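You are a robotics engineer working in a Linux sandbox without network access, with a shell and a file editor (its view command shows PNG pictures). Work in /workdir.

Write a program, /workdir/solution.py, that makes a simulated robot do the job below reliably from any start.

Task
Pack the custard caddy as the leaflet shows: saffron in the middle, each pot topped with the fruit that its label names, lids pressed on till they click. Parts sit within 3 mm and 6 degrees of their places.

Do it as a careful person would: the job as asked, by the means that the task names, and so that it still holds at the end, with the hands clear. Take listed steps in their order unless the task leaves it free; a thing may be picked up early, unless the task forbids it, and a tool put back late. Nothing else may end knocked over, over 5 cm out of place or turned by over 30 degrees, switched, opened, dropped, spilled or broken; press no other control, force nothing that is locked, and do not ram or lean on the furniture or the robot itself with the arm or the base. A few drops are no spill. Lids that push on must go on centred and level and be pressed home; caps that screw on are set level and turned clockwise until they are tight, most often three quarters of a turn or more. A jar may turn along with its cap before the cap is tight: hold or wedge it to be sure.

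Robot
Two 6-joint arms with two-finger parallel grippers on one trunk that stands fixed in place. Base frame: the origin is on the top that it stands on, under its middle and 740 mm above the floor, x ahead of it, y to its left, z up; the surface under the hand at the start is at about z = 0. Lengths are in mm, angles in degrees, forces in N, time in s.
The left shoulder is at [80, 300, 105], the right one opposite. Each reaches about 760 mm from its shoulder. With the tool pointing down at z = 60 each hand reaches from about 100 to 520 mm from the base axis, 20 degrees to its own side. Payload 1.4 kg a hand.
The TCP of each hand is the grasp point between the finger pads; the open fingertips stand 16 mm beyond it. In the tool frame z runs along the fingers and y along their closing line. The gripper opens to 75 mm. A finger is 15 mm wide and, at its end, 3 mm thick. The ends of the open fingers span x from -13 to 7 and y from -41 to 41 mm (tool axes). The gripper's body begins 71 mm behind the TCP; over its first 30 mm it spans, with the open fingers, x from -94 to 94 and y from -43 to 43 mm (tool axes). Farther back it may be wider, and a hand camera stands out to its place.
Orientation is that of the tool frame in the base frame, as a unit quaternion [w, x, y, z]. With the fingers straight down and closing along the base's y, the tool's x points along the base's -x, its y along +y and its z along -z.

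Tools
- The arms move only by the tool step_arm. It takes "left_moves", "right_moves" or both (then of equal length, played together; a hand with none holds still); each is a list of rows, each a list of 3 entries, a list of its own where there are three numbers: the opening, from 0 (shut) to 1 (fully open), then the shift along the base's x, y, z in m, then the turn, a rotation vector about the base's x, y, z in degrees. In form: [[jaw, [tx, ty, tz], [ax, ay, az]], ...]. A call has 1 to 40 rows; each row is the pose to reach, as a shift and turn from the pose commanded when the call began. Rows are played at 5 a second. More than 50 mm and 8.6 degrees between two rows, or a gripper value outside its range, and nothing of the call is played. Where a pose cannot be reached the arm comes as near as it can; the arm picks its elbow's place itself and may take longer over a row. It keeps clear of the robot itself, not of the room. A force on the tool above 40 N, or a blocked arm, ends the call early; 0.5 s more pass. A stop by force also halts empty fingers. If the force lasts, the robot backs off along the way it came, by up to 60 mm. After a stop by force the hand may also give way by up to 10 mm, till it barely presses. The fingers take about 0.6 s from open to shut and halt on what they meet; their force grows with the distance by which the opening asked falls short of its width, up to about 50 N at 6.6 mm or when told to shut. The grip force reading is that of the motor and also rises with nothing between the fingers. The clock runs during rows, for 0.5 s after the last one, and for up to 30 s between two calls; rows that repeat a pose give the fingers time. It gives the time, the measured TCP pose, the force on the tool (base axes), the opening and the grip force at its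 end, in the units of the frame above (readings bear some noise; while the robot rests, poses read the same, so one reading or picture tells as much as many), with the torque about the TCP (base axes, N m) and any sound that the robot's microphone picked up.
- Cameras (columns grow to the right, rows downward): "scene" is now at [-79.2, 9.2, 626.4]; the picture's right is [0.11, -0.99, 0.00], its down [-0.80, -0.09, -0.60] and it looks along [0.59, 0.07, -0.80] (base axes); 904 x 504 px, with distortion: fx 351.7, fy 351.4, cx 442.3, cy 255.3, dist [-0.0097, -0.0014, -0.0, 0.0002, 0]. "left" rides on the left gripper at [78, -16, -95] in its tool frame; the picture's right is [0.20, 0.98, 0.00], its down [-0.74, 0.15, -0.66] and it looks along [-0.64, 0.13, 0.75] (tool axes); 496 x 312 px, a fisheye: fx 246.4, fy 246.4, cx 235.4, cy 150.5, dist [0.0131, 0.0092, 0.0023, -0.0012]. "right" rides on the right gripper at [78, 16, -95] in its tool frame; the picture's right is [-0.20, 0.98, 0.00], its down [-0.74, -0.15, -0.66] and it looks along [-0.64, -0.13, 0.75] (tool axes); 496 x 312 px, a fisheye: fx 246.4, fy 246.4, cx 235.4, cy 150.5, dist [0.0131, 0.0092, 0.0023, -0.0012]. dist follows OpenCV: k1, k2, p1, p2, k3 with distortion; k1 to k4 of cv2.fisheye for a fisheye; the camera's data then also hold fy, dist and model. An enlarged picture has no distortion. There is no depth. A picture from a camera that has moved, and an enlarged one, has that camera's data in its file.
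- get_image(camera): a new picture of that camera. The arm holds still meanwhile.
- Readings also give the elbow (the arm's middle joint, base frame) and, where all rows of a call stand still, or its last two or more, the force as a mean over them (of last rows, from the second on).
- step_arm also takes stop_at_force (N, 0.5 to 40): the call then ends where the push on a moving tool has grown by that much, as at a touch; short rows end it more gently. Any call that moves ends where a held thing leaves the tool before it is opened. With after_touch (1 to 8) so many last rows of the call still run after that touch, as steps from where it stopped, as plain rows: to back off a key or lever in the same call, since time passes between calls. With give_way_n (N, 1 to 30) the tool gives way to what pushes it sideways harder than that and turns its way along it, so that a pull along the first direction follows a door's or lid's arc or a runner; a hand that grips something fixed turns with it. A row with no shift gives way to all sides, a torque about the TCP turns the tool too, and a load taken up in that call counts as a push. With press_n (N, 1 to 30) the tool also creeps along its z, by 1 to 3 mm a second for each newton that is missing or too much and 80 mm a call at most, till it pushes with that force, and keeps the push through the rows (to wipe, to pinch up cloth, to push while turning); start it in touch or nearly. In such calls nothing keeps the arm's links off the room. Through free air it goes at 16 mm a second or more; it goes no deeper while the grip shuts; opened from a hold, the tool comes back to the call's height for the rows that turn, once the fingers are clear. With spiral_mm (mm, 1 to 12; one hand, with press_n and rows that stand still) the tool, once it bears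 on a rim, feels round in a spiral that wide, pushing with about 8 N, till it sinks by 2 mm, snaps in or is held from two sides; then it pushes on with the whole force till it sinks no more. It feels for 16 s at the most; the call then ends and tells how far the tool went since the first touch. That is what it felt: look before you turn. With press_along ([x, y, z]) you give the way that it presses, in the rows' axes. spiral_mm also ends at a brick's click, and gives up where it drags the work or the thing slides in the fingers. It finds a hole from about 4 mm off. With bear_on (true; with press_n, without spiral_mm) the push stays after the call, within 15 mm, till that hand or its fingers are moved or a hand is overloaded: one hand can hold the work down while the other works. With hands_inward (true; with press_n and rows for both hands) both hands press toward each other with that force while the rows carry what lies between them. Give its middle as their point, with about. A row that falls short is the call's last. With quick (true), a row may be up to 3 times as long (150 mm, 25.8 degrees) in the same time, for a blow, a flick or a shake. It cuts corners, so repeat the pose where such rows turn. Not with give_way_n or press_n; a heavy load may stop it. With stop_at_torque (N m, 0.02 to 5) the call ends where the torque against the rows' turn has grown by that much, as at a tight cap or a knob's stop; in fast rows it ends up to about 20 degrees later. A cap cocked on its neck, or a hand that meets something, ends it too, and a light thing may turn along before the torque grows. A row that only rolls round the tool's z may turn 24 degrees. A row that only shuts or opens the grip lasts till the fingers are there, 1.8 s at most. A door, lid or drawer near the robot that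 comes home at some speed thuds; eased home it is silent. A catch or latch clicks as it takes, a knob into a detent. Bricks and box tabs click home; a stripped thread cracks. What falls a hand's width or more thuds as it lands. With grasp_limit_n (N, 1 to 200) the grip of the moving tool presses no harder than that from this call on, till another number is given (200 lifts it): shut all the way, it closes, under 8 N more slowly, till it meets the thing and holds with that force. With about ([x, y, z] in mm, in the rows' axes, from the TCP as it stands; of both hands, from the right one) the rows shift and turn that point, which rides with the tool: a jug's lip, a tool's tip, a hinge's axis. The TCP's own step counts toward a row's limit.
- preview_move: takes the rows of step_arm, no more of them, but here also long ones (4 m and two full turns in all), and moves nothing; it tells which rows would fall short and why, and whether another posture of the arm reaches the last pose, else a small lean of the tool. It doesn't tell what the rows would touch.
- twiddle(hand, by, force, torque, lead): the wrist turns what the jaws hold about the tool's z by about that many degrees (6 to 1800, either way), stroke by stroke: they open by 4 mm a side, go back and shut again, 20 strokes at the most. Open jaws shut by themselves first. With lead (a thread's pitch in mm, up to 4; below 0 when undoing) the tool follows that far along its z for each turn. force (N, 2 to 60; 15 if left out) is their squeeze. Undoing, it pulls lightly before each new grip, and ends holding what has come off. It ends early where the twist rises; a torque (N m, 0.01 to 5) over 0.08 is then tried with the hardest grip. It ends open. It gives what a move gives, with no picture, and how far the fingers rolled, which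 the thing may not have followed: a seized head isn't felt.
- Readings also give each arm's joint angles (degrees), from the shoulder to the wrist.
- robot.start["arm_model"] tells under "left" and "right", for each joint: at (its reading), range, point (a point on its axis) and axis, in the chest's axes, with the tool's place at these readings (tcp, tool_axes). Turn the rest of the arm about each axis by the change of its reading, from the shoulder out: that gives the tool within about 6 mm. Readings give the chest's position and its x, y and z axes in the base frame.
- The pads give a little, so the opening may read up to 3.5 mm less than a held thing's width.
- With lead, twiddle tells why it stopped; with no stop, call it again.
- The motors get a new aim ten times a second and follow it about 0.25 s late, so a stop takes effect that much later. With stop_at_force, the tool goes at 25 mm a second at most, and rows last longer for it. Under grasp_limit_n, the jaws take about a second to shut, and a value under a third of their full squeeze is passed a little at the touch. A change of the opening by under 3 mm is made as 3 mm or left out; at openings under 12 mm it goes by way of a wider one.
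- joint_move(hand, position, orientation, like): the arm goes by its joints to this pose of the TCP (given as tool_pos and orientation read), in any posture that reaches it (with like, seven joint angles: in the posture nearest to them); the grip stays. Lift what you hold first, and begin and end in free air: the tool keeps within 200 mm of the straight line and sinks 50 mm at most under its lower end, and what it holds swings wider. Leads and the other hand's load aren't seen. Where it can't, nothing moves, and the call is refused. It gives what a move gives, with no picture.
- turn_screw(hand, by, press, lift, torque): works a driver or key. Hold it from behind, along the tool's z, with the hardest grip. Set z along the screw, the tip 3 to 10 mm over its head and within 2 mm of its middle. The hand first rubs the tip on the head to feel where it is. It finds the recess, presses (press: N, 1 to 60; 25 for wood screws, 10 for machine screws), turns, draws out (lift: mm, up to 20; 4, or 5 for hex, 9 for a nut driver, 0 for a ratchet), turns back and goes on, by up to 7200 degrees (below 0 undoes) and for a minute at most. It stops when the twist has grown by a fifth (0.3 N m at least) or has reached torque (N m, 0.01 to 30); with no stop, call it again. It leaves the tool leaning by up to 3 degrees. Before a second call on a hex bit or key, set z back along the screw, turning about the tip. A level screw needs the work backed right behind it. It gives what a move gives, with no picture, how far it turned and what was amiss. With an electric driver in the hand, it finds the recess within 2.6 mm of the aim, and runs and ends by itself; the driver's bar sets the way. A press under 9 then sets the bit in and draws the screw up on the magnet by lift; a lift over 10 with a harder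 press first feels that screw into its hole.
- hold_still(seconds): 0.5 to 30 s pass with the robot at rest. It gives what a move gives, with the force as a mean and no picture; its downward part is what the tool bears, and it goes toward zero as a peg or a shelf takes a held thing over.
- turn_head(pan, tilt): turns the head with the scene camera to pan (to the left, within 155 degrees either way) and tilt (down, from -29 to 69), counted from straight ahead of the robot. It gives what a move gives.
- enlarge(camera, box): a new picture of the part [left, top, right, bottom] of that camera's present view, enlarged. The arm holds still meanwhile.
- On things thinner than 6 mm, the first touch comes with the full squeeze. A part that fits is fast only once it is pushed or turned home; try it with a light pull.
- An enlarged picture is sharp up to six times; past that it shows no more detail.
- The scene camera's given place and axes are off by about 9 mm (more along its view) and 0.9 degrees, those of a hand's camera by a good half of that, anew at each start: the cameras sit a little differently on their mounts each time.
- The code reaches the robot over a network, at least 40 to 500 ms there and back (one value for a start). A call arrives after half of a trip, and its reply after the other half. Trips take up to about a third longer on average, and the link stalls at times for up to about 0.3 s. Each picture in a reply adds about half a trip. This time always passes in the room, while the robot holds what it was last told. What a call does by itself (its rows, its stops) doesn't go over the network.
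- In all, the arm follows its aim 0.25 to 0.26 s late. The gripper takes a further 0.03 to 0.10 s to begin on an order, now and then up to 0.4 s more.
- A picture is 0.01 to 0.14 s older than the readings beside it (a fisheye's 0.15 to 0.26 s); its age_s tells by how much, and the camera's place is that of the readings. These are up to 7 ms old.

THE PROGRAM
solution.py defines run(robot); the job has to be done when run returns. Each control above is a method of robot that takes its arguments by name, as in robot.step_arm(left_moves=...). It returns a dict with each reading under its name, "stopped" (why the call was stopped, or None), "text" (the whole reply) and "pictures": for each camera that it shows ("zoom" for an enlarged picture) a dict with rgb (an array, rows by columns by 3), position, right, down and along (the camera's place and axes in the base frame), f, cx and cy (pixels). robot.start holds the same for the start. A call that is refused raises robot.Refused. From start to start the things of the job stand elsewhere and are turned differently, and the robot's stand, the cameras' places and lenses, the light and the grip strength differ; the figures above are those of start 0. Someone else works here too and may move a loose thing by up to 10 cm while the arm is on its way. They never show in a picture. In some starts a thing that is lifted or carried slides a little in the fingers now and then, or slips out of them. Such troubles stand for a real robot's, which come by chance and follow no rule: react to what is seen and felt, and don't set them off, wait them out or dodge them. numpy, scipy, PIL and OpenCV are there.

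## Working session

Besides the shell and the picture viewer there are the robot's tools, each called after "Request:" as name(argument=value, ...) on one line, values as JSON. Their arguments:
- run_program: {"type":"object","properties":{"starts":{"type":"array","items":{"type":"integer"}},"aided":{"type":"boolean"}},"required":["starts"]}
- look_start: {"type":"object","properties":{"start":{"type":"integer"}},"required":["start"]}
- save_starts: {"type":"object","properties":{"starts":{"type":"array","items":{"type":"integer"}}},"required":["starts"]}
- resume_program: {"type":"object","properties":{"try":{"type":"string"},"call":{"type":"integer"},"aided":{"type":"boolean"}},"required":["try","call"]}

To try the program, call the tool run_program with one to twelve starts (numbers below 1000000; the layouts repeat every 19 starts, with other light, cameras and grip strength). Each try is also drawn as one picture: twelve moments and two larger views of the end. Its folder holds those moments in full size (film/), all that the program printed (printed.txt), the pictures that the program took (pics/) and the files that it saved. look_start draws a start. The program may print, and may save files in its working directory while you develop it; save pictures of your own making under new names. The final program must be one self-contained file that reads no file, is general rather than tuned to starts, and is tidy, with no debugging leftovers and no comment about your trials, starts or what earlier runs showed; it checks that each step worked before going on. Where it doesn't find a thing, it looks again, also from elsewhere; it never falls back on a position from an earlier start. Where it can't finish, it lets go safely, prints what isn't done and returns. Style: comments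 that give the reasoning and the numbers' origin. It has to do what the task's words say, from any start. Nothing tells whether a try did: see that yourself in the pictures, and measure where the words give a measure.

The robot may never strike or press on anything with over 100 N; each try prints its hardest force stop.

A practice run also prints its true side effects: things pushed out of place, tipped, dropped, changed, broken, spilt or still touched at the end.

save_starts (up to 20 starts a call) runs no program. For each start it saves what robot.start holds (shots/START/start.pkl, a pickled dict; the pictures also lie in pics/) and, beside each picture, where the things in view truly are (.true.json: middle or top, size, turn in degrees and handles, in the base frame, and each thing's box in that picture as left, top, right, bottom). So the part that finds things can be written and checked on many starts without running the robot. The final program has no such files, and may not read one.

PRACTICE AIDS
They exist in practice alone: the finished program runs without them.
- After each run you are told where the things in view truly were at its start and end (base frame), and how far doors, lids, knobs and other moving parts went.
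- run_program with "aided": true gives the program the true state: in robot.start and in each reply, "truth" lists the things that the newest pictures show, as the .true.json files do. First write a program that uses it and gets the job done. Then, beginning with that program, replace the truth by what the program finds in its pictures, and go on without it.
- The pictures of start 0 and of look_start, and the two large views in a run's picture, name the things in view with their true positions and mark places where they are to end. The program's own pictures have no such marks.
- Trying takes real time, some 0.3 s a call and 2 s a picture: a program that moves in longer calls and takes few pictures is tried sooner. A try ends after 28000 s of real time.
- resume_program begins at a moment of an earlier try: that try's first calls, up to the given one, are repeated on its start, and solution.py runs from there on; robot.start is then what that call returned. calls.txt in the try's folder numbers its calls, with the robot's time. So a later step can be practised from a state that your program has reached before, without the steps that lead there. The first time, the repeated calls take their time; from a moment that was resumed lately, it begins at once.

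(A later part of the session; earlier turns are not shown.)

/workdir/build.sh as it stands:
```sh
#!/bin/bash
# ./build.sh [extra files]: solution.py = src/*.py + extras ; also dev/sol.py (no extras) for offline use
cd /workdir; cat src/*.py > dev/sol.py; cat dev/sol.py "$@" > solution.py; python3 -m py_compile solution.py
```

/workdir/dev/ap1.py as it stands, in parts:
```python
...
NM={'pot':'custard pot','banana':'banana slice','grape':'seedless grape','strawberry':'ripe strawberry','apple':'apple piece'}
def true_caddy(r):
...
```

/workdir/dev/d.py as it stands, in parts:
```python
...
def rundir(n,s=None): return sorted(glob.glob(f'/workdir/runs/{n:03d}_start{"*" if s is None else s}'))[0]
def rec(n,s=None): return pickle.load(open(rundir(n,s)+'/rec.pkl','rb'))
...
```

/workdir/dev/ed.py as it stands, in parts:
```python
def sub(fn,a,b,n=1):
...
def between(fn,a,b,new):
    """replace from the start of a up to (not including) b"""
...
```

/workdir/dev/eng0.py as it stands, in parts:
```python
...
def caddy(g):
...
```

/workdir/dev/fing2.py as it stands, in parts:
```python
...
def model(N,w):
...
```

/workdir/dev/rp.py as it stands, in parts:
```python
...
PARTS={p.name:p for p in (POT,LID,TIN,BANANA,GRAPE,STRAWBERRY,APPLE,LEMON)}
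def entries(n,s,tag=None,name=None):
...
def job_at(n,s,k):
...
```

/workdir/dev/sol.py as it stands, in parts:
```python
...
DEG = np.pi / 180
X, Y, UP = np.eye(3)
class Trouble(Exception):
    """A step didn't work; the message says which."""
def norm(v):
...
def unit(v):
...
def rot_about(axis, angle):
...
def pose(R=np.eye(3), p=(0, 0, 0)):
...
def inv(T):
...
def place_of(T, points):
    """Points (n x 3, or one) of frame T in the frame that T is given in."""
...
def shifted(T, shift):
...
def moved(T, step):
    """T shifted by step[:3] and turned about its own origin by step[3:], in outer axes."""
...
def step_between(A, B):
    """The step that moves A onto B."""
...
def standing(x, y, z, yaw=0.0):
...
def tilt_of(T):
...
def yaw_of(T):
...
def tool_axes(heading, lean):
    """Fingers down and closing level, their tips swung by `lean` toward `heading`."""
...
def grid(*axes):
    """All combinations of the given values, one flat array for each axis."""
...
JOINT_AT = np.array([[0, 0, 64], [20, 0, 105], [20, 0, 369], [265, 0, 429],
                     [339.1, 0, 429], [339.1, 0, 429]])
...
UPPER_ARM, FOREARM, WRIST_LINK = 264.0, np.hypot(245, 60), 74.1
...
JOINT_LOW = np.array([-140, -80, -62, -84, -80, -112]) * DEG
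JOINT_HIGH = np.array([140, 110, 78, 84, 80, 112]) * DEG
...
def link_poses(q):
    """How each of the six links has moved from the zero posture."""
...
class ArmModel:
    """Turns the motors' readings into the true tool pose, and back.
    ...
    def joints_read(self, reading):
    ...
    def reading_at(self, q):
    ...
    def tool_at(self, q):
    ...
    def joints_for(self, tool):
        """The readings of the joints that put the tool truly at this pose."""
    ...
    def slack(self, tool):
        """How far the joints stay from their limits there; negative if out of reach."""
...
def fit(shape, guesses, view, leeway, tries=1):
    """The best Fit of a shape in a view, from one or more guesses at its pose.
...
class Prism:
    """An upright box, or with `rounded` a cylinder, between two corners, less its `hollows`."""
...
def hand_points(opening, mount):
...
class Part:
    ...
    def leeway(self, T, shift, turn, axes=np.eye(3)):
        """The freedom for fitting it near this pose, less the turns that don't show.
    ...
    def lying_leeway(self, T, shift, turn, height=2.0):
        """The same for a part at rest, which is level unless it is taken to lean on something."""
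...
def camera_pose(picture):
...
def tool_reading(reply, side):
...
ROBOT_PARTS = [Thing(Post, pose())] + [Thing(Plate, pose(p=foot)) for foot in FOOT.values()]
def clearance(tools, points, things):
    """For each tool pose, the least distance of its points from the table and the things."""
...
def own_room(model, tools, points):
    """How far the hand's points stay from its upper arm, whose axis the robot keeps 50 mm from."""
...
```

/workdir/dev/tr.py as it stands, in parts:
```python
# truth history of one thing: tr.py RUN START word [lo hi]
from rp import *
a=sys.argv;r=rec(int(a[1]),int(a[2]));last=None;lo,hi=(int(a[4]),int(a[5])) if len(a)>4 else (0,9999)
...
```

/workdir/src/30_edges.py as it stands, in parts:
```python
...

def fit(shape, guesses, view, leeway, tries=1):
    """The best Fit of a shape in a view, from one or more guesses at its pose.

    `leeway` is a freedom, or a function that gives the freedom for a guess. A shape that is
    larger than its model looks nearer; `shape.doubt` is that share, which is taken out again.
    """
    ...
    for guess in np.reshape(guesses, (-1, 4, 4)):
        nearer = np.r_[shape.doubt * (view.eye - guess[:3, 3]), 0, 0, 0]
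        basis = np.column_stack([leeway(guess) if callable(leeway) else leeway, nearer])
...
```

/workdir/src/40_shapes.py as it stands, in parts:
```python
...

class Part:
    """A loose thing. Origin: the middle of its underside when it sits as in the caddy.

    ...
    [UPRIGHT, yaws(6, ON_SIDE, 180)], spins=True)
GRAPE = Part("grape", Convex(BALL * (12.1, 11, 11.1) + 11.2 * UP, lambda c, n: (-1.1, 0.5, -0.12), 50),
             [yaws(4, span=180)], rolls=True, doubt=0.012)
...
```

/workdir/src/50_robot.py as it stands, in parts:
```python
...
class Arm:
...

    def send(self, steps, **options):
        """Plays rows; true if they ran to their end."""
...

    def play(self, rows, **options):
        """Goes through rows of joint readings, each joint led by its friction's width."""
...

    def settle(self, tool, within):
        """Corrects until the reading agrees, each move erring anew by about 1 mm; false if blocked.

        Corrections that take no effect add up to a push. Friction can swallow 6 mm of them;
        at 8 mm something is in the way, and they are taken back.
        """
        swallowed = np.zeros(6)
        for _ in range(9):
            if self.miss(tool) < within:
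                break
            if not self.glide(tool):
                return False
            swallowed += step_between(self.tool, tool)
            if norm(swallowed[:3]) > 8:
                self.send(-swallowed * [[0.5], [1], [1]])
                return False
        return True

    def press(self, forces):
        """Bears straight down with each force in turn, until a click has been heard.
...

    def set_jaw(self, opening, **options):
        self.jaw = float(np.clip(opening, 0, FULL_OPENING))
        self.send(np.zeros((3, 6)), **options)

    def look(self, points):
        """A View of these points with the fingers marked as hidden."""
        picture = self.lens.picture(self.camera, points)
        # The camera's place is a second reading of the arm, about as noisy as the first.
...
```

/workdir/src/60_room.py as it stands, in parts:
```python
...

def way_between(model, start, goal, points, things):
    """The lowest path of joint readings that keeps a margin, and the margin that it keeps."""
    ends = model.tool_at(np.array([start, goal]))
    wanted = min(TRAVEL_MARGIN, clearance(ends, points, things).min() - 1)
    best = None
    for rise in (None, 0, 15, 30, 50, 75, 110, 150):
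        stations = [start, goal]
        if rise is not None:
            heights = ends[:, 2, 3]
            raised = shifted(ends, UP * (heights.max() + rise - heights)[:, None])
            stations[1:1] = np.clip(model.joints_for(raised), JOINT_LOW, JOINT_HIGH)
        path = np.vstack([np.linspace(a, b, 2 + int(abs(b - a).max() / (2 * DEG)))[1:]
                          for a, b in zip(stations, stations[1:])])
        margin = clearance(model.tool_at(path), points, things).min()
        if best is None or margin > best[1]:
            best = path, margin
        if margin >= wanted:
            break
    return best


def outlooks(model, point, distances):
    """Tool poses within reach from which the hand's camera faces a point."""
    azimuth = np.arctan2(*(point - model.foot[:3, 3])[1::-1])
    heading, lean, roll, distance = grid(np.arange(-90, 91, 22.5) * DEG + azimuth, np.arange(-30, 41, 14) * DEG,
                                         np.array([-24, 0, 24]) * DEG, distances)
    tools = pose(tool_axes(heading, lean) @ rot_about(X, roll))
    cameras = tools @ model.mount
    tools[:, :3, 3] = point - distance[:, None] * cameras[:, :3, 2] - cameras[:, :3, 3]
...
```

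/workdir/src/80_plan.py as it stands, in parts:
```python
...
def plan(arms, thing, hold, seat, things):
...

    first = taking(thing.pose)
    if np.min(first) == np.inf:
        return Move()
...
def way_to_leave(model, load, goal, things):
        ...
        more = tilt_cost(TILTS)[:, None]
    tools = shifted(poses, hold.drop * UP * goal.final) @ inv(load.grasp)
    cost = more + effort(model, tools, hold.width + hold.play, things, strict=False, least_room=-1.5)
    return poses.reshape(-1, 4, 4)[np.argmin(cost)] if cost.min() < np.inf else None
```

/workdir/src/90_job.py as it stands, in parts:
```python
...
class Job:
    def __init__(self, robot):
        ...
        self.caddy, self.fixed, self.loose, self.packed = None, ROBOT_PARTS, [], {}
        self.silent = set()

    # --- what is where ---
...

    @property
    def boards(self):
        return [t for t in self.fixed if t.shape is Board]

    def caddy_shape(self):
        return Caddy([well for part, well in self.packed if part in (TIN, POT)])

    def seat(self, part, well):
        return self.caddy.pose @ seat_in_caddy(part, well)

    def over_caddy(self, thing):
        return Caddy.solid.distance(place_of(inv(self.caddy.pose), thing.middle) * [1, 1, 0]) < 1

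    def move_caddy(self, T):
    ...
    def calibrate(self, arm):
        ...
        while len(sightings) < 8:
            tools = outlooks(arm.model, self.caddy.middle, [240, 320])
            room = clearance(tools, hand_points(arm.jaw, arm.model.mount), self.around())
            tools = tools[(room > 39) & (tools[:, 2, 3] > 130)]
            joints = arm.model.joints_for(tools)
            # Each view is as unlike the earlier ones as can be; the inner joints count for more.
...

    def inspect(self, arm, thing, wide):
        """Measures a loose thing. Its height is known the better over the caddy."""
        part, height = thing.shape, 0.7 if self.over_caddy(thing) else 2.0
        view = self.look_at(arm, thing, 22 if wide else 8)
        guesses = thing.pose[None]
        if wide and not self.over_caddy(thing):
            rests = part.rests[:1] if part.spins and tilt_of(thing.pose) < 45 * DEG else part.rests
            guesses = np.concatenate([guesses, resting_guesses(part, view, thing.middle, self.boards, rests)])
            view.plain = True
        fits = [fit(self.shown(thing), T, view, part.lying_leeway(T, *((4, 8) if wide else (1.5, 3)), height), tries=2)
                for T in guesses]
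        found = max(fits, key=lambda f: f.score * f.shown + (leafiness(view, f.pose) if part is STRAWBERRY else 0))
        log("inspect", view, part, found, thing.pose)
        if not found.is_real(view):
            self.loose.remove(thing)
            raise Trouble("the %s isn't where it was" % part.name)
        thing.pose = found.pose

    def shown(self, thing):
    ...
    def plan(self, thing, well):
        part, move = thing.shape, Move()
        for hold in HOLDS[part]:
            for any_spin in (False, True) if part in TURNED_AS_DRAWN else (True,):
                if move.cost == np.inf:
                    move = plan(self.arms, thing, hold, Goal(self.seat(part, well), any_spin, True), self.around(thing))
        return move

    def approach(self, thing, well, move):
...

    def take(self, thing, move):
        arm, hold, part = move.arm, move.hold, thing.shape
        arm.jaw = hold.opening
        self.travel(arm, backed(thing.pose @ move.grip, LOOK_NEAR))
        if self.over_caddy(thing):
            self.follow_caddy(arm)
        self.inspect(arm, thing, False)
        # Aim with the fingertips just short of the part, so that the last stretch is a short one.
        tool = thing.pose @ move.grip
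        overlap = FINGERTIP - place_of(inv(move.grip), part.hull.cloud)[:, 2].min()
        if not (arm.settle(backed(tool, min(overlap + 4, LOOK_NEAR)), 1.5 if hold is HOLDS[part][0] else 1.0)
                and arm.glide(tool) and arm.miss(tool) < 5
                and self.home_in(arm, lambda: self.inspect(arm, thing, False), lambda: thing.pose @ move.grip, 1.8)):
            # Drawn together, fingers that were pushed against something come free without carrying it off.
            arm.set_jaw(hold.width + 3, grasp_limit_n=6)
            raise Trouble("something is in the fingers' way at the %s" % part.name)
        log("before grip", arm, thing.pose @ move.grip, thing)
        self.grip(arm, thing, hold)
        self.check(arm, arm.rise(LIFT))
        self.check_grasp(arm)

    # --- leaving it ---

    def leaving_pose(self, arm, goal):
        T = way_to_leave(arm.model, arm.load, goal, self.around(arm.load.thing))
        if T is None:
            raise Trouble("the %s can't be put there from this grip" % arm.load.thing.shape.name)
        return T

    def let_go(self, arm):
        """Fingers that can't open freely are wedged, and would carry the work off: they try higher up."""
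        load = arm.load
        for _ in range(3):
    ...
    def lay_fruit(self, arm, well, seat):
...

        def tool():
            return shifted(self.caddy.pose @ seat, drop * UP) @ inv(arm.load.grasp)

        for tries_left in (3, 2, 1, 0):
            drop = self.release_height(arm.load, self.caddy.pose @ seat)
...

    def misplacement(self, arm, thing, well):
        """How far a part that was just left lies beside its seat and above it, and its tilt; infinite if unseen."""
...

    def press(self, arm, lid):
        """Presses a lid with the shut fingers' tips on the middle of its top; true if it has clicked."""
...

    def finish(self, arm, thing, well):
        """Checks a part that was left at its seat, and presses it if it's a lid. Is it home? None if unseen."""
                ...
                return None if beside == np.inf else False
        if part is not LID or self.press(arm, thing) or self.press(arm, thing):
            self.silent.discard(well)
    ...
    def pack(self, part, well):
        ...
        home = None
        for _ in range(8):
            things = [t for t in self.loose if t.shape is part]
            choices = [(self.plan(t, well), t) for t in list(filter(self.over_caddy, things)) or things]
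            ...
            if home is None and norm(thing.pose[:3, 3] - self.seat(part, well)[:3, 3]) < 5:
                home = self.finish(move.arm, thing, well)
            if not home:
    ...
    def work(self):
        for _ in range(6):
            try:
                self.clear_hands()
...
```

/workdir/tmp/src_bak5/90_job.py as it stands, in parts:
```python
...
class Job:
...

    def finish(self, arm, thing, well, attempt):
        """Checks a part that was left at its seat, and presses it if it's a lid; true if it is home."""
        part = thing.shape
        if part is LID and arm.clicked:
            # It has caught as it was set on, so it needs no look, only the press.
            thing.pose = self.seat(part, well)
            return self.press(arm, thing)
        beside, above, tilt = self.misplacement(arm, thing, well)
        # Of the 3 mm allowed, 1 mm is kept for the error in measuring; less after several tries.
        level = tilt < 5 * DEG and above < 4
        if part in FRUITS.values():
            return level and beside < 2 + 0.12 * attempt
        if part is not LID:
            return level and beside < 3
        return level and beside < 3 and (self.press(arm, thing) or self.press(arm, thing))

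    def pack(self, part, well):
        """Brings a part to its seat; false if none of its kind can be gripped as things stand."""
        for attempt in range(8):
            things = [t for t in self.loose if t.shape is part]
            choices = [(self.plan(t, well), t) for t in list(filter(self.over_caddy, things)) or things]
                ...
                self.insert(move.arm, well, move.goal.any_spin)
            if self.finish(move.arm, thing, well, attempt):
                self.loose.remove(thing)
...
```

```bash
cd /workdir/dev && cat > c1.py <<'E'
from rp import *
import glob,os
np.set_printoptions(precision=1,suppress=True,linewidth=200)
for f in sorted(glob.glob('../runs/0[12]*/rec.pkl')):
    try: r=pickle.load(open(f,'rb'))
    except Exception: continue
    seen=[]
    for k,(name,kw,q) in enumerate(r['log'],1):
        for key in q:
            if 'out of reach' in key:
                side=key.split()[0];T=tool_reading(q,side)
                if any(norm(T[:3,3]-p)<10 for p in seen): continue
                seen.append(T[:3,3])
                mount=inv(tool_reading(r['start'],side))@camera_pose(r['start']['pictures'][side]);m=ArmModel(side,mount,0*ArmModel.USUAL);pts=hand_points(q[side+'_gripper_width'],mount)
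                link=m.foot@link_poses(m.joints_for(T))[1];local=place_of(inv(link)@T,pts)-JOINT_AT[1];loc=local.copy();local[:,2]-=np.clip(local[:,2],0,UPPER_ARM);i=np.argmin(norm(local))
                print(f[8:20],k,q[key][-62:-25],'room %.0f'%own_room(m,T,pts),'pt',pts[i],'in link',loc[i],'plate %.0f'%clearance(T,pts,ROBOT_PARTS[1:]),'q',m.joints_read(T)/DEG)
E
python3 c1.py | cut -c1-230
```

```text
011_start11/ 51  would meet the robot's body; short b room -16 pt [  99.2   -5.7 -116.2] in link [ 18.1 -28.3  68.1] plate 10 q [ 23.4 -15.1  52.   64.6 -25.1  -0.8]
011_start11/ 55  would meet the robot's body; short b room -3 pt [ 78.6  -1.3 -92. ] in link [ 19.  -43.4  -2.5] plate 22 q [-22.1 -35.1  56.9  57.9   7.4 -25.2]
011_start11/ 177  would meet the robot's body; short b room -10 pt [ 110.5    8.1 -105.4] in link [38.7  8.  -6.7] plate 34 q [ -7.7 -24.9  49.8  45.1  19.6  -7.9]
015_start7/r 58  would meet the robot's body; short b room -20 pt [ 110.1   -6.9 -106.4] in link [29.6 -5.3 72.7] plate 40 q [ -0.6 -34.6  42.4  68.4  -0.8   0.9]
022_start3/r 104 s end (1 is at the shoulder); short b room 81 pt [ 110.7   -7.  -106.7] in link [129.   -6.8 283.1] plate 40 q [-40.3  35.5 -48.5  86.1   0.2  -0. ]
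022_start3/r 111 s end (1 is at the shoulder); short b room 79 pt [ 110.7   -7.  -106.7] in link [127.7  -7.1 282.5] plate 40 q [-40.3  33.8 -48.3  86.5   0.2  -0.1]
022_start3/r 116 s end (1 is at the shoulder); short b room 80 pt [ 110.7   -7.  -106.7] in link [128.6  -7.1 281.5] plate 40 q [-40.3  31.9 -47.8  86.3   0.2  -0.1]
027_start4/r 208  would meet the robot's body; short b room 71 pt [ -41.    45.  -125.5] in link [118.3 -23.   -9. ] plate 15 q [ 98.2  -3.7  57.6  42.8 -41.  -79.8]
029_start9/r 209  would meet the robot's body; short b room -14 pt [ 110.2    7.8 -105.7] in link [33.6 13.7 25.7] plate 38 q [ 21.4 -21.5  46.8  54.8   1.5   1.6]
```

```bash
cd /workdir && cp -r src tmp/src_bak6
cd dev && cat > ap2.py <<'E'
from ap1 import *
import copy
np.set_printoptions(precision=2,suppress=True,linewidth=200)
S=[]
for n,s in [(29,s) for s in (0,5,7,9,10,11)]+[(27,s) for s in (2,3)]:
    es,r=entries(n,s,['placed']);C=true_caddy(r);cad={k:e['pose'] for t,k,nm,e in r['L'] if t=='caddy'}
    for e in es:
        if e['name'] in NM and e['name']!='pot':
            th=[x for x in e['reply'].get('truth',[]) if x['name']==NM[e['name']]]
            if th and th[0]['tilt']<20:
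                e['view'].plain=False;S.append((e,cad[e['n']-1],place_of(inv(C),th[0]['centre']),(n,s)))
def ev(label,f):
    for nm in ('grape','strawberry','apple','banana'):
        E=[];sc=[]
        for e,cad,tru,_ in S:
            if e['name']!=nm: continue
            part=PARTS[nm];F=f(part,e);loc=place_of(inv(cad)@F.pose,part.solid.middle);d=loc-tru
            ray=unit((place_of(inv(cad),e['camera'][:3,3])-loc)*[1,1,0]);E.append([d@ray,d@np.cross(UP,ray),d[2]]);sc.append(F.score)
        E=np.array(E);print(label,nm[:5],len(E),'mean',E.mean(0),'sd',E.std(0),'max %.1f'%norm(E[:,:2]).max(),'sc %.2f %.2f'%(np.mean(sc),min(sc)))
class F0:
    def __init__(s,e): s.pose,s.score=e['pose'],e['score']
ev('old',lambda p,e:F0(e))
def var(doubt,h,yaw):
    def f(part,e):
        p=copy.copy(part);p.doubt=doubt
        return fit(p,e['guess'],e['view'],part.leeway(e['guess'],(2,2,h),(1,1,yaw)),tries=4)
    return f
ev('.03 .3 12',var(.03,.3,12));ev('.03 .1 12',var(.03,.1,12))
E
python3 ap2.py
```

```text
old grape 16 mean [ 0.9  -0.31  0.34] sd [0.97 0.3  0.37] max 3.4 sc 0.90 0.84
old straw 14 mean [ 0.61 -0.2   0.79] sd [0.81 0.77 0.03] max 2.4 sc 0.78 0.69
old apple 14 mean [-0.1  -0.37  0.08] sd [0.4  0.34 0.17] max 1.2 sc 0.87 0.80
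old banan 15 mean [ 0.29 -0.04  0.33] sd [0.38 0.25 0.09] max 0.9 sc 0.78 0.70
.03 .3 12 grape 16 mean [ 0.6  -0.28  0.2 ] sd [0.73 0.3  0.03] max 1.5 sc 0.91 0.87
.03 .3 12 straw 14 mean [ 0.74 -0.19  0.77] sd [0.91 0.71 0.01] max 2.5 sc 0.78 0.67
.03 .3 12 apple 14 mean [-0.27 -0.36 -0.09] sd [0.37 0.34 0.03] max 1.2 sc 0.86 0.80
.03 .3 12 banan 15 mean [ 0.15 -0.04  0.18] sd [0.39 0.25 0.02] max 0.8 sc 0.78 0.71
.03 .1 12 grape 16 mean [ 0.69 -0.3   0.2 ] sd [0.73 0.29 0.  ] max 1.5 sc 0.91 0.86
.03 .1 12 straw 14 mean [ 0.69 -0.17  0.77] sd [0.85 0.72 0.  ] max 2.5 sc 0.78 0.68
.03 .1 12 apple 14 mean [-0.27 -0.37 -0.12] sd [0.42 0.34 0.01] max 1.2 sc 0.87 0.80
.03 .1 12 banan 15 mean [ 0.12 -0.05  0.15] sd [0.4  0.25 0.  ] max 0.8 sc 0.78 0.71
```

```bash
cd /workdir && ls -l --time-style=full-iso runs/029_start*/solution.py runs/029_start*/film.png | cut -c30-120 && cat dev/ed.py
```

```text
308 1970-01-01 00:00:00.000000000 +0000 runs/029_start0/film.png
325 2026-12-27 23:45:50.164170792 +0000 runs/029_start0/solution.py
296 1970-01-01 00:00:00.000000000 +0000 runs/029_start10/film.png
325 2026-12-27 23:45:13.917239406 +0000 runs/029_start10/solution.py
694 1970-01-01 00:00:00.000000000 +0000 runs/029_start11/film.png
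325 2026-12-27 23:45:15.375077282 +0000 runs/029_start11/solution.py
890 1970-01-01 00:00:00.000000000 +0000 runs/029_start5/film.png
325 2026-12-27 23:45:56.151364542 +0000 runs/029_start5/solution.py
305 1970-01-01 00:00:00.000000000 +0000 runs/029_start7/film.png
325 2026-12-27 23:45:15.622217280 +0000 runs/029_start7/solution.py
151 1970-01-01 00:00:00.000000000 +0000 runs/029_start9/film.png
325 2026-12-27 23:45:15.366825992 +0000 runs/029_start9/solution.py
def sub(fn,a,b,n=1):
    fn='/workdir/src/'+fn if '/' not in fn else fn
    s=open(fn).read();assert a in s,(fn,a[:70]);open(fn,'w').write(s.replace(a,b,n))
def between(fn,a,b,new):
    """replace from the start of a up to (not including) b"""
    fn='/workdir/src/'+fn if '/' not in fn else fn
    s=open(fn).read();i=s.index(a);j=s.index(b,i+1) if b else len(s);open(fn,'w').write(s[:i]+new+s[j:])
```

```bash
cd /workdir && cat > tmp/e9a.py <<'E'
import sys;sys.path.insert(0,'/workdir/dev')
from ed import *
# --- robot
between('50_robot.py','    def send(self, steps','    def play(','''    @property
    def strained(self):
        """In free air the force reads under 6 N, which is the joints' friction."""
        return norm(self.reply[self.side + "_force"]) > 7.5

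    def send(self, steps, jaws=None, **options):
        """Plays rows; true if they ran to their end."""
        rows = [[float(jaw / FULL_OPENING), (s[:3] / 1000).tolist(), (s[3:] / DEG).tolist()]
                for jaw, s in zip(jaws or [self.jaw] * len(steps), steps)]
        self.note(self.robot.step_arm(**{self.side + "_moves": rows}, **options))
        return not self.reply["stopped"] and "out of reach" not in self.reply["text"]

''')
between('50_robot.py','    def settle(self','    def press(','''    def settle(self, tool, within):
        """Corrects until the reading agrees, each move erring anew by about 1 mm; false if blocked.

        Corrections that take no effect add up. Friction swallows some of them; when a force
        builds up as well, something is in the way, and they are taken back.
        """
        swallowed = np.zeros(6)
        for _ in range(9):
            if self.miss(tool) < within:
                break
            if not self.glide(tool):
                return False
            swallowed += step_between(self.tool, tool)
            if norm(swallowed[:3]) > (6 if self.strained else 20):
                self.send(-swallowed * [[0.5], [1], [1]])
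                return False
        return True

''')
between('50_robot.py','    def set_jaw(','    def look(','''    def set_jaw(self, opening, **options):
        """The command first gives up its lead, or the arm would creep after it by a millimetre or three."""
        back = step_between(*self.model.reading_at(np.array([self.q + self.lead, self.q])))
        before, self.jaw, self.lead = self.jaw, float(np.clip(opening, 0, FULL_OPENING)), 0 * FRICTION
        self.send([back] * 4, [before] + [self.jaw] * 3, **options)

''')
# --- edges: a doubt of the caller's
sub('30_edges.py','def fit(shape, guesses, view, leeway, tries=1):','def fit(shape, guesses, view, leeway, tries=1, doubt=None):')
sub('30_edges.py','`shape.doubt` is that share, which is taken out again.','`doubt` is that share, which is taken out again.')
sub('30_edges.py','np.r_[shape.doubt * (view.eye','np.r_[(doubt or shape.doubt) * (view.eye')
sub('40_shapes.py','11.1) + 11.2 * UP','11.1) + 10.9 * UP')
# --- room
between('60_room.py','def way_between(','def outlooks(','''def way_between(model, start, goal, points, things):
    """The lowest path of joint readings that keeps a margin, and the margin that it keeps."""
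    def margin_of(tools):
        return min(clearance(tools, points, things).min(), own_room(model, tools, points).min() + 12)

    ends = model.tool_at(np.array([start, goal]))
    wanted = min(TRAVEL_MARGIN, margin_of(ends) - 1)
    outward = unit((ends[:, :3, 3] - model.foot[:3, 3]) * [1, 1, 0])
    best = None
    # Near its own shoulder the hand may have to swing outward, too, before it can turn.
    for out, rise in [(None, None), *zip(*grid([0, 40, 80], [0, 15, 30, 50, 75, 110, 150]))]:
        stations = [start, goal]
        if rise is not None:
            heights = ends[:, 2, 3]
            raised = shifted(ends, UP * (heights.max() + rise - heights)[:, None])
            stations[1:1] = [raised[0], *shifted(raised, out * outward), raised[1]] if out else raised
            stations[1:-1] = np.clip(model.joints_for(np.array(stations[1:-1])), JOINT_LOW, JOINT_HIGH)
        path = np.vstack([np.linspace(a, b, 2 + int(abs(b - a).max() / (2 * DEG)))[1:]
                          for a, b in zip(stations, stations[1:])])
        margin = margin_of(model.tool_at(path))
        if best is None or margin > best[1] + 0.5:
            best = path, margin
        if margin >= wanted:
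            break
    return best


''')
between('60_room.py','def outlooks(',None,'''def outlooks(model, point, distances, things, room, upward=0.0):
    """Tool poses with `room` around the hand, from which its camera sees a point.

    The point lies straight ahead, or `upward` by that angle in the picture, away from the fingers.
    """
    azimuth = np.arctan2(*(point - model.foot[:3, 3])[1::-1])
    heading, lean, roll, distance = grid(np.arange(-90, 91, 22.5) * DEG + azimuth, np.arange(-30, 41, 14) * DEG,
                                         np.array([-24, 0, 24]) * DEG, distances)
    tools = pose(tool_axes(heading, lean) @ rot_about(X, roll))
    tools[:, :3, 3] = point - place_of(tools @ model.mount, rot_about(X, upward) @ UP) + (
        1 - distance[:, None]) * ((tools @ model.mount)[:, :3, :3] @ rot_about(X, upward) @ UP)
    tools, points = tools[model.slack(tools) > 2 * DEG], hand_points(FULL_OPENING, model.mount)
    return tools[(own_room(model, tools, points) > 10) & (clearance(tools, points, things) > room)]
''')
sub('60_room.py','''    tools[:, :3, 3] = point - place_of(tools @ model.mount, rot_about(X, upward) @ UP) + (
        1 - distance[:, None]) * ((tools @ model.mount)[:, :3, :3] @ rot_about(X, upward) @ UP)
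''','''    sights = tools @ model.mount @ pose(rot_about(X, upward))
    tools[:, :3, 3] = point - distance[:, None] * sights[:, :3, 2] - sights[:, :3, 3]
''')
sub('90_job.py','''            tools = outlooks(arm.model, self.caddy.middle, [240, 320])
            room = clearance(tools, hand_points(arm.jaw, arm.model.mount), self.around())
            tools = tools[(room > 39) & (tools[:, 2, 3] > 130)]
''','''            tools = outlooks(arm.model, self.caddy.middle, [240, 320], self.around(), 39)
            tools = tools[tools[:, 2, 3] > 130]
''')
# --- plan
sub('80_plan.py','''    first = taking(thing.pose)
''','''    # Of grips that are about as good, the one nearest to how the hand stands is taken.
    first = [cost + 0.5 * norm(step_between(arm.tool, thing.pose @ hold.grips)[..., 3:])
             for cost, arm in zip(taking(thing.pose), arms)]
''')
sub('80_plan.py','''    tools = shifted(poses, hold.drop * UP * goal.final) @ inv(load.grasp)
    cost = more''','''    # If the fingers come down on the caddy a little early, the part slides in the rest of the way.
    tools = shifted(poses, max(hold.drop, 3) * UP * goal.final) @ inv(load.grasp)
    cost = more''')
sub('40_shapes.py','''class Part:
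''','''class Bump:
    """Whatever a fingertip has run into. Origin: that tip, z along the finger."""

    name, solid = "bump", Prism((-4, -2, -2), (4, 2, 4))


class Part:
''')
# --- job
sub('90_job.py','''        self.silent = set()
''','''        self.bumps, self.silent = [], set()
''')
sub('90_job.py','''        part, move = thing.shape, Move()
        for hold in HOLDS[part]:
            for any_spin in (False, True) if part in TURNED_AS_DRAWN else (True,):
                if move.cost == np.inf:
                    move = plan(self.arms, thing, hold, Goal(self.seat(part, well), any_spin, True), self.around(thing))
        return move
''','''        """The first hold that can be made to work, keeping off places where the fingers were stopped if it can."""
        part = thing.shape
        for bumps in [self.bumps] + [[]] * bool(self.bumps):
            for hold in HOLDS[part]:
                for any_spin in (False, True) if part in TURNED_AS_DRAWN else (True,):
                    goal = Goal(self.seat(part, well), any_spin, True)
                    move = plan(self.arms, thing, hold, goal, self.around(thing) + bumps)
                    if move.cost < np.inf:
                        return move
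        return move
''')
sub('90_job.py','''        if not found.is_real(view):
            self.loose.remove(thing)
            raise Trouble("the %s isn't where it was" % part.name)
        thing.pose = found.pose
''','''        if found.is_real(view) and (wide or found.score > 0.45):
            thing.pose = found.pose
        elif not wide:
            self.inspect(arm, thing, True, False)
        else:
            self.loose.remove(thing)
            raise Trouble("the %s isn't where it was" % part.name)
''')
sub('90_job.py','''    def inspect(self, arm, thing, wide):
        """Measures a loose thing. Its height is known the better over the caddy."""''','''    def inspect(self, arm, thing, wide, any_way_round=True):
        """Measures a loose thing, searching more widely if it has to. Its height is known the better over the caddy."""''')
sub('90_job.py','''        if wide and not self.over_caddy(thing):
''','''        if wide and any_way_round and not self.over_caddy(thing):
''')
between('90_job.py','    def take(self','    # --- leaving it','''    def take(self, thing, move):
        arm, hold, part = move.arm, move.hold, thing.shape
        planned = inv(pose(p=thing.middle)) @ thing.pose @ move.grip

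        def tool():
            # A round fruit's heading is only roughly seen, so the hand keeps to the planned one.
            return shifted(planned, thing.middle) if part.rolls else thing.pose @ move.grip

        def look():
            self.inspect(arm, thing, False)

        arm.jaw = hold.opening
        self.travel(arm, backed(tool(), LOOK_NEAR))
        if self.over_caddy(thing):
            self.follow_caddy(arm)
        look()
        # Aim with the fingertips just short of the part, so that the last stretch is a short one.
        overlap = FINGERTIP - place_of(inv(move.grip), part.hull.cloud)[:, 2].min()
        if not (arm.settle(backed(tool(), min(overlap + 4, LOOK_NEAR)), 1.5 if hold is HOLDS[part][0] else 1.0)
                and arm.glide(tool()) and not (arm.strained and arm.miss(tool()) > 4)
                and self.home_in(arm, look, tool, 1.8)):
            self.bumps += [Thing(Bump, arm.tool @ pose(p=(0, side * (arm.opening / 2 + 2), FINGERTIP))) for side in (-1, 1)]
            # Drawn together, fingers that were pushed against something come free without carrying it off.
            arm.set_jaw(hold.width + 3, grasp_limit_n=6)
            raise Trouble("something is in the fingers' way at the %s" % part.name)
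        log("before grip", arm, tool(), thing)
        self.grip(arm, thing, hold)
        self.check(arm, arm.rise(LIFT))
        self.check_grasp(arm)
        self.bumps = []

''')
sub('90_job.py','''        def tool():
            return shifted(self.caddy.pose @ seat, drop * UP) @ inv(arm.load.grasp)
''','''        def tool():
            # The apple's weight lies toward its skin, and as it lands it slides that way by an eighth of its fall.
            return self.caddy.pose @ seat @ pose(p=drop * (UP - Y / 8 * (fruit.shape is APPLE))) @ inv(arm.load.grasp)
''')
between('90_job.py','    def misplacement(','    def press(','''    def look_down_on(self, arm, point, distances):
        """Takes the hand to where its camera sees a point from as high above as it can."""
        tools = outlooks(arm.model, point, distances, self.around(), 20, 20 * DEG)
        if len(tools):
            steepness = np.arcsin(unit((tools @ arm.model.mount)[:, :3, 3] - point)[:, 2])
            self.travel(arm, tools[np.argmax(steepness - 0.15 * norm(step_between(arm.tool, tools)[:, 3:]))])

    def misplacement(self, arm, thing, well):
        """How far a part that was just left lies beside its seat and above it, and its tilt; infinite if unseen."""
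        part = thing.shape
        self.follow_caddy(arm)
        seat = self.seat(part, well)
        guess = thing.pose = standing(*seat[:3, 3], yaw_of(thing.pose))
        view, shape = self.look_at(arm, thing, 12), self.shown(thing)
        if part in FRUITS.values():
            # It lies at a known height, which tells its distance better than its size does.
            found = fit(shape, guess, view, part.leeway(guess, (2, 2, 0.3), (1, 1, 12)), tries=4, doubt=0.03)
        else:
            found = fit(shape, guess, view, part.leeway(guess, (0.6, 0.6, 1.5), 0.7), tries=3)
        astray = fit(shape, guess, view, part.leeway(guess, 3.5, 7), tries=5)
        log("slid", found.score, astray.score)
        found = astray if astray.score > found.score + 0.1 else found
        log("placed", view, part, found, guess)
        if not found.is_real(view):
            return np.full(3, np.inf)
        thing.pose = found.pose
        offset = thing.middle - place_of(seat, part.solid.middle)
        return norm(offset[:2]), offset[2], tilt_of(inv(seat) @ found.pose)

''')
between('90_job.py','    def finish(self','        if part is not LID or self.press','''    def finish(self, arm, thing, well, attempt):
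        """Checks a part that was left at its seat, and presses it if it's a lid. Is it home? None if unseen."""
        part, allowed = thing.shape, 3.0
        if part in FRUITS.values():
            # Of the 3 mm allowed, the error in measuring is kept back; the other parts' seats centre them.
            allowed = min(1.8 + 0.2 * attempt, 2.6)
            self.look_down_on(arm, place_of(self.seat(part, well), part.solid.middle), [170, 200])
        if part is LID and any(a.clicked for a in self.arms):
            # It has caught as it was set on, so it needs no look, only the press.
            thing.pose = self.seat(part, well)
        else:
            beside, above, tilt = self.misplacement(arm, thing, well)
            if tilt > 5 * DEG or above > 4 or beside > allowed:
                return None if beside == np.inf else False
''')
sub('90_job.py','''        for _ in range(8):
            things = [t for''','''        for attempt in range(8):
            things = [t for''')
sub('90_job.py','self.finish(move.arm, thing, well)','self.finish(move.arm, thing, well, attempt)',2)
sub('90_job.py','for _ in range(6):\n            try','for _ in range(9):\n            try')
E
python3 tmp/e9a.py && ./build.sh dev/trace.py && cd dev && cat > c2.py <<'E'
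from rp import *
import time
np.set_printoptions(precision=1,suppress=True,linewidth=200)
for n,s,k in ((29,5,261),(29,0,380),(29,9,197),(29,10,None),(29,7,None)):
    import glob
    if k is None: k=int(sorted(glob.glob(rundir(n,s)+'/state_*'))[7][-8:-4])
    j=job_at(n,s,k)
    for a in j.arms:
        o=[]
        for w in WELLS:
            p=place_of(j.seat(GRAPE,w),GRAPE.solid.middle);tools=outlooks(a.model,p,[170,200],j.around(),20,20*DEG)
            cams=tools@a.model.mount;e=np.arcsin(unit(cams[:,:3,3]-p)[:,2])/DEG
            o.append((len(tools),round(e.max()) if len(e) else None))
        print(s,a.side,o, a.lens.pixels(cams[0],p) if len(e) else '')
# the path that met the robot
j=job_at(29,9,197);a=j.arms[1];r=rec(29,9);q0=a.model.joints_read(tool_reading(r['log'][206][2],'right'))
cmd=moved(tool_reading(r['log'][206][2],'right'),np.zeros(6))
goal=a.model.joints_for(pose(tool_axes(120*DEG,15*DEG),(195,-135,50)));pts=hand_points(36,a.model.mount)
t=time.time();p,m=way_between(a.model,q0,goal,pts,j.around());print(m,own_room(a.model,a.model.tool_at(p),pts).min(),len(p),time.time()-t,q0/DEG,goal/DEG)
E
python3 c2.py
```

```text
5 left [(116, 71), (107, 71), (94, 71), (86, 71)] [235.4  64.5]
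5 right [(123, 71), (108, 71), (147, 84), (139, 71)] [235.4  64.5]
0 left [(117, 71), (102, 71), (149, 83), (122, 71)] [235.4  64.5]
0 right [(81, 71), (106, 71), (105, 71), (138, 71)] [235.4  64.5]
9 left [(112, 71), (97, 71), (123, 71), (102, 71)] [235.4  64.5]
9 right [(85, 70), (108, 70), (101, 70), (127, 71)] [235.4  64.5]
10 left [(157, 83), (136, 72), (159, 83), (144, 83)] [235.4  64.5]
10 right [(64, 70), (103, 70), (87, 70), (115, 70)] [235.4  64.5]
7 left [(137, 71), (109, 71), (148, 83), (124, 71)] [235.4  64.5]
7 right [(92, 71), (114, 71), (98, 71), (124, 71)] [235.4  64.5]
19.281563840607227 7.281563840607227 74 0.150315523147583 [  1.1 -27.6  49.8  52.2   5.7  36.2] [ 48.9 -10.9  40.   58.6  12.6 -70.3]
```

```bash
cd /workdir && python3 - <<'E'
import sys;sys.path.insert(0,'/workdir/dev')
from ed import *
sub('90_job.py','''        part, height = thing.shape, 0.7 if self.over_caddy(thing) else 2.0
''','''        part, (height, doubt) = thing.shape, (0.5, 0.03) if self.over_caddy(thing) else (2.0, None)
''')
sub('90_job.py','''        fits = [fit(self.shown(thing), T, view, part.lying_leeway(T, *((4, 8) if wide else (1.5, 3)), height), tries=2)
                for T in guesses]
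''','''        shift, turn = (4, 8) if wide else (1.5, 3)
        fits = [fit(self.shown(thing), T, view, part.lying_leeway(T, shift, turn, height), 2, doubt) for T in guesses]
''')
E
./build.sh dev/trace.py; cat > dev/score.py <<'E'
# end errors from the last truths of aided runs: score.py RUN
from ap1 import *
import glob
n=int(sys.argv[1]);np.set_printoptions(precision=1,suppress=True,linewidth=200)
for d in sorted(glob.glob('/workdir/runs/%03d_start*'%n),key=lambda d:int(d.split('start')[1])):
    s=int(d.split('start')[1]);r=rec(n,s);last={}
    for name,kw,q in r['log']:
        for x in q.get('truth') or []: last[x['name']]=x
    try: C=true_caddy(r)
    except Exception: print(s,'?');continue
    o=[]
    for nm,w in WELLS.items():
        x=last[NM[nm]];e=place_of(inv(C),x['centre'])[:2]-w;o.append('%s %.1f%s%s'%(nm[:3],norm(e),' t%d'%x['tilt'] if x['tilt']>3 else '',' y%d'%((x['yaw']-yaw_of(C)/DEG+180)%360-180) if nm in('apple','strawberry') else ''))
    print(s,len(r['log']),' | '.join(o))
E
cd dev; python3 score.py 29
```

```text
0 580 app 1.8 y0 | ban 0.8 | str 1.7 y-5 | gra 1.7
5 594 app 1.1 y0 | ban 1.1 | str 0.3 y152 | gra 4.1
7 500 app 1.1 y0 | ban 2.2 | str 1.2 y3 | gra 1.5
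9 548 app 5.0 t115 y178 | ban 2.4 | str 1.1 y1 | gra 2.1
10 488 app 3.1 y0 | ban 2.2 | str 0.4 y-3 | gra 1.6
11 560 app 1.2 y0 | ban 1.8 | str 2.1 y0 | gra 0.5
```

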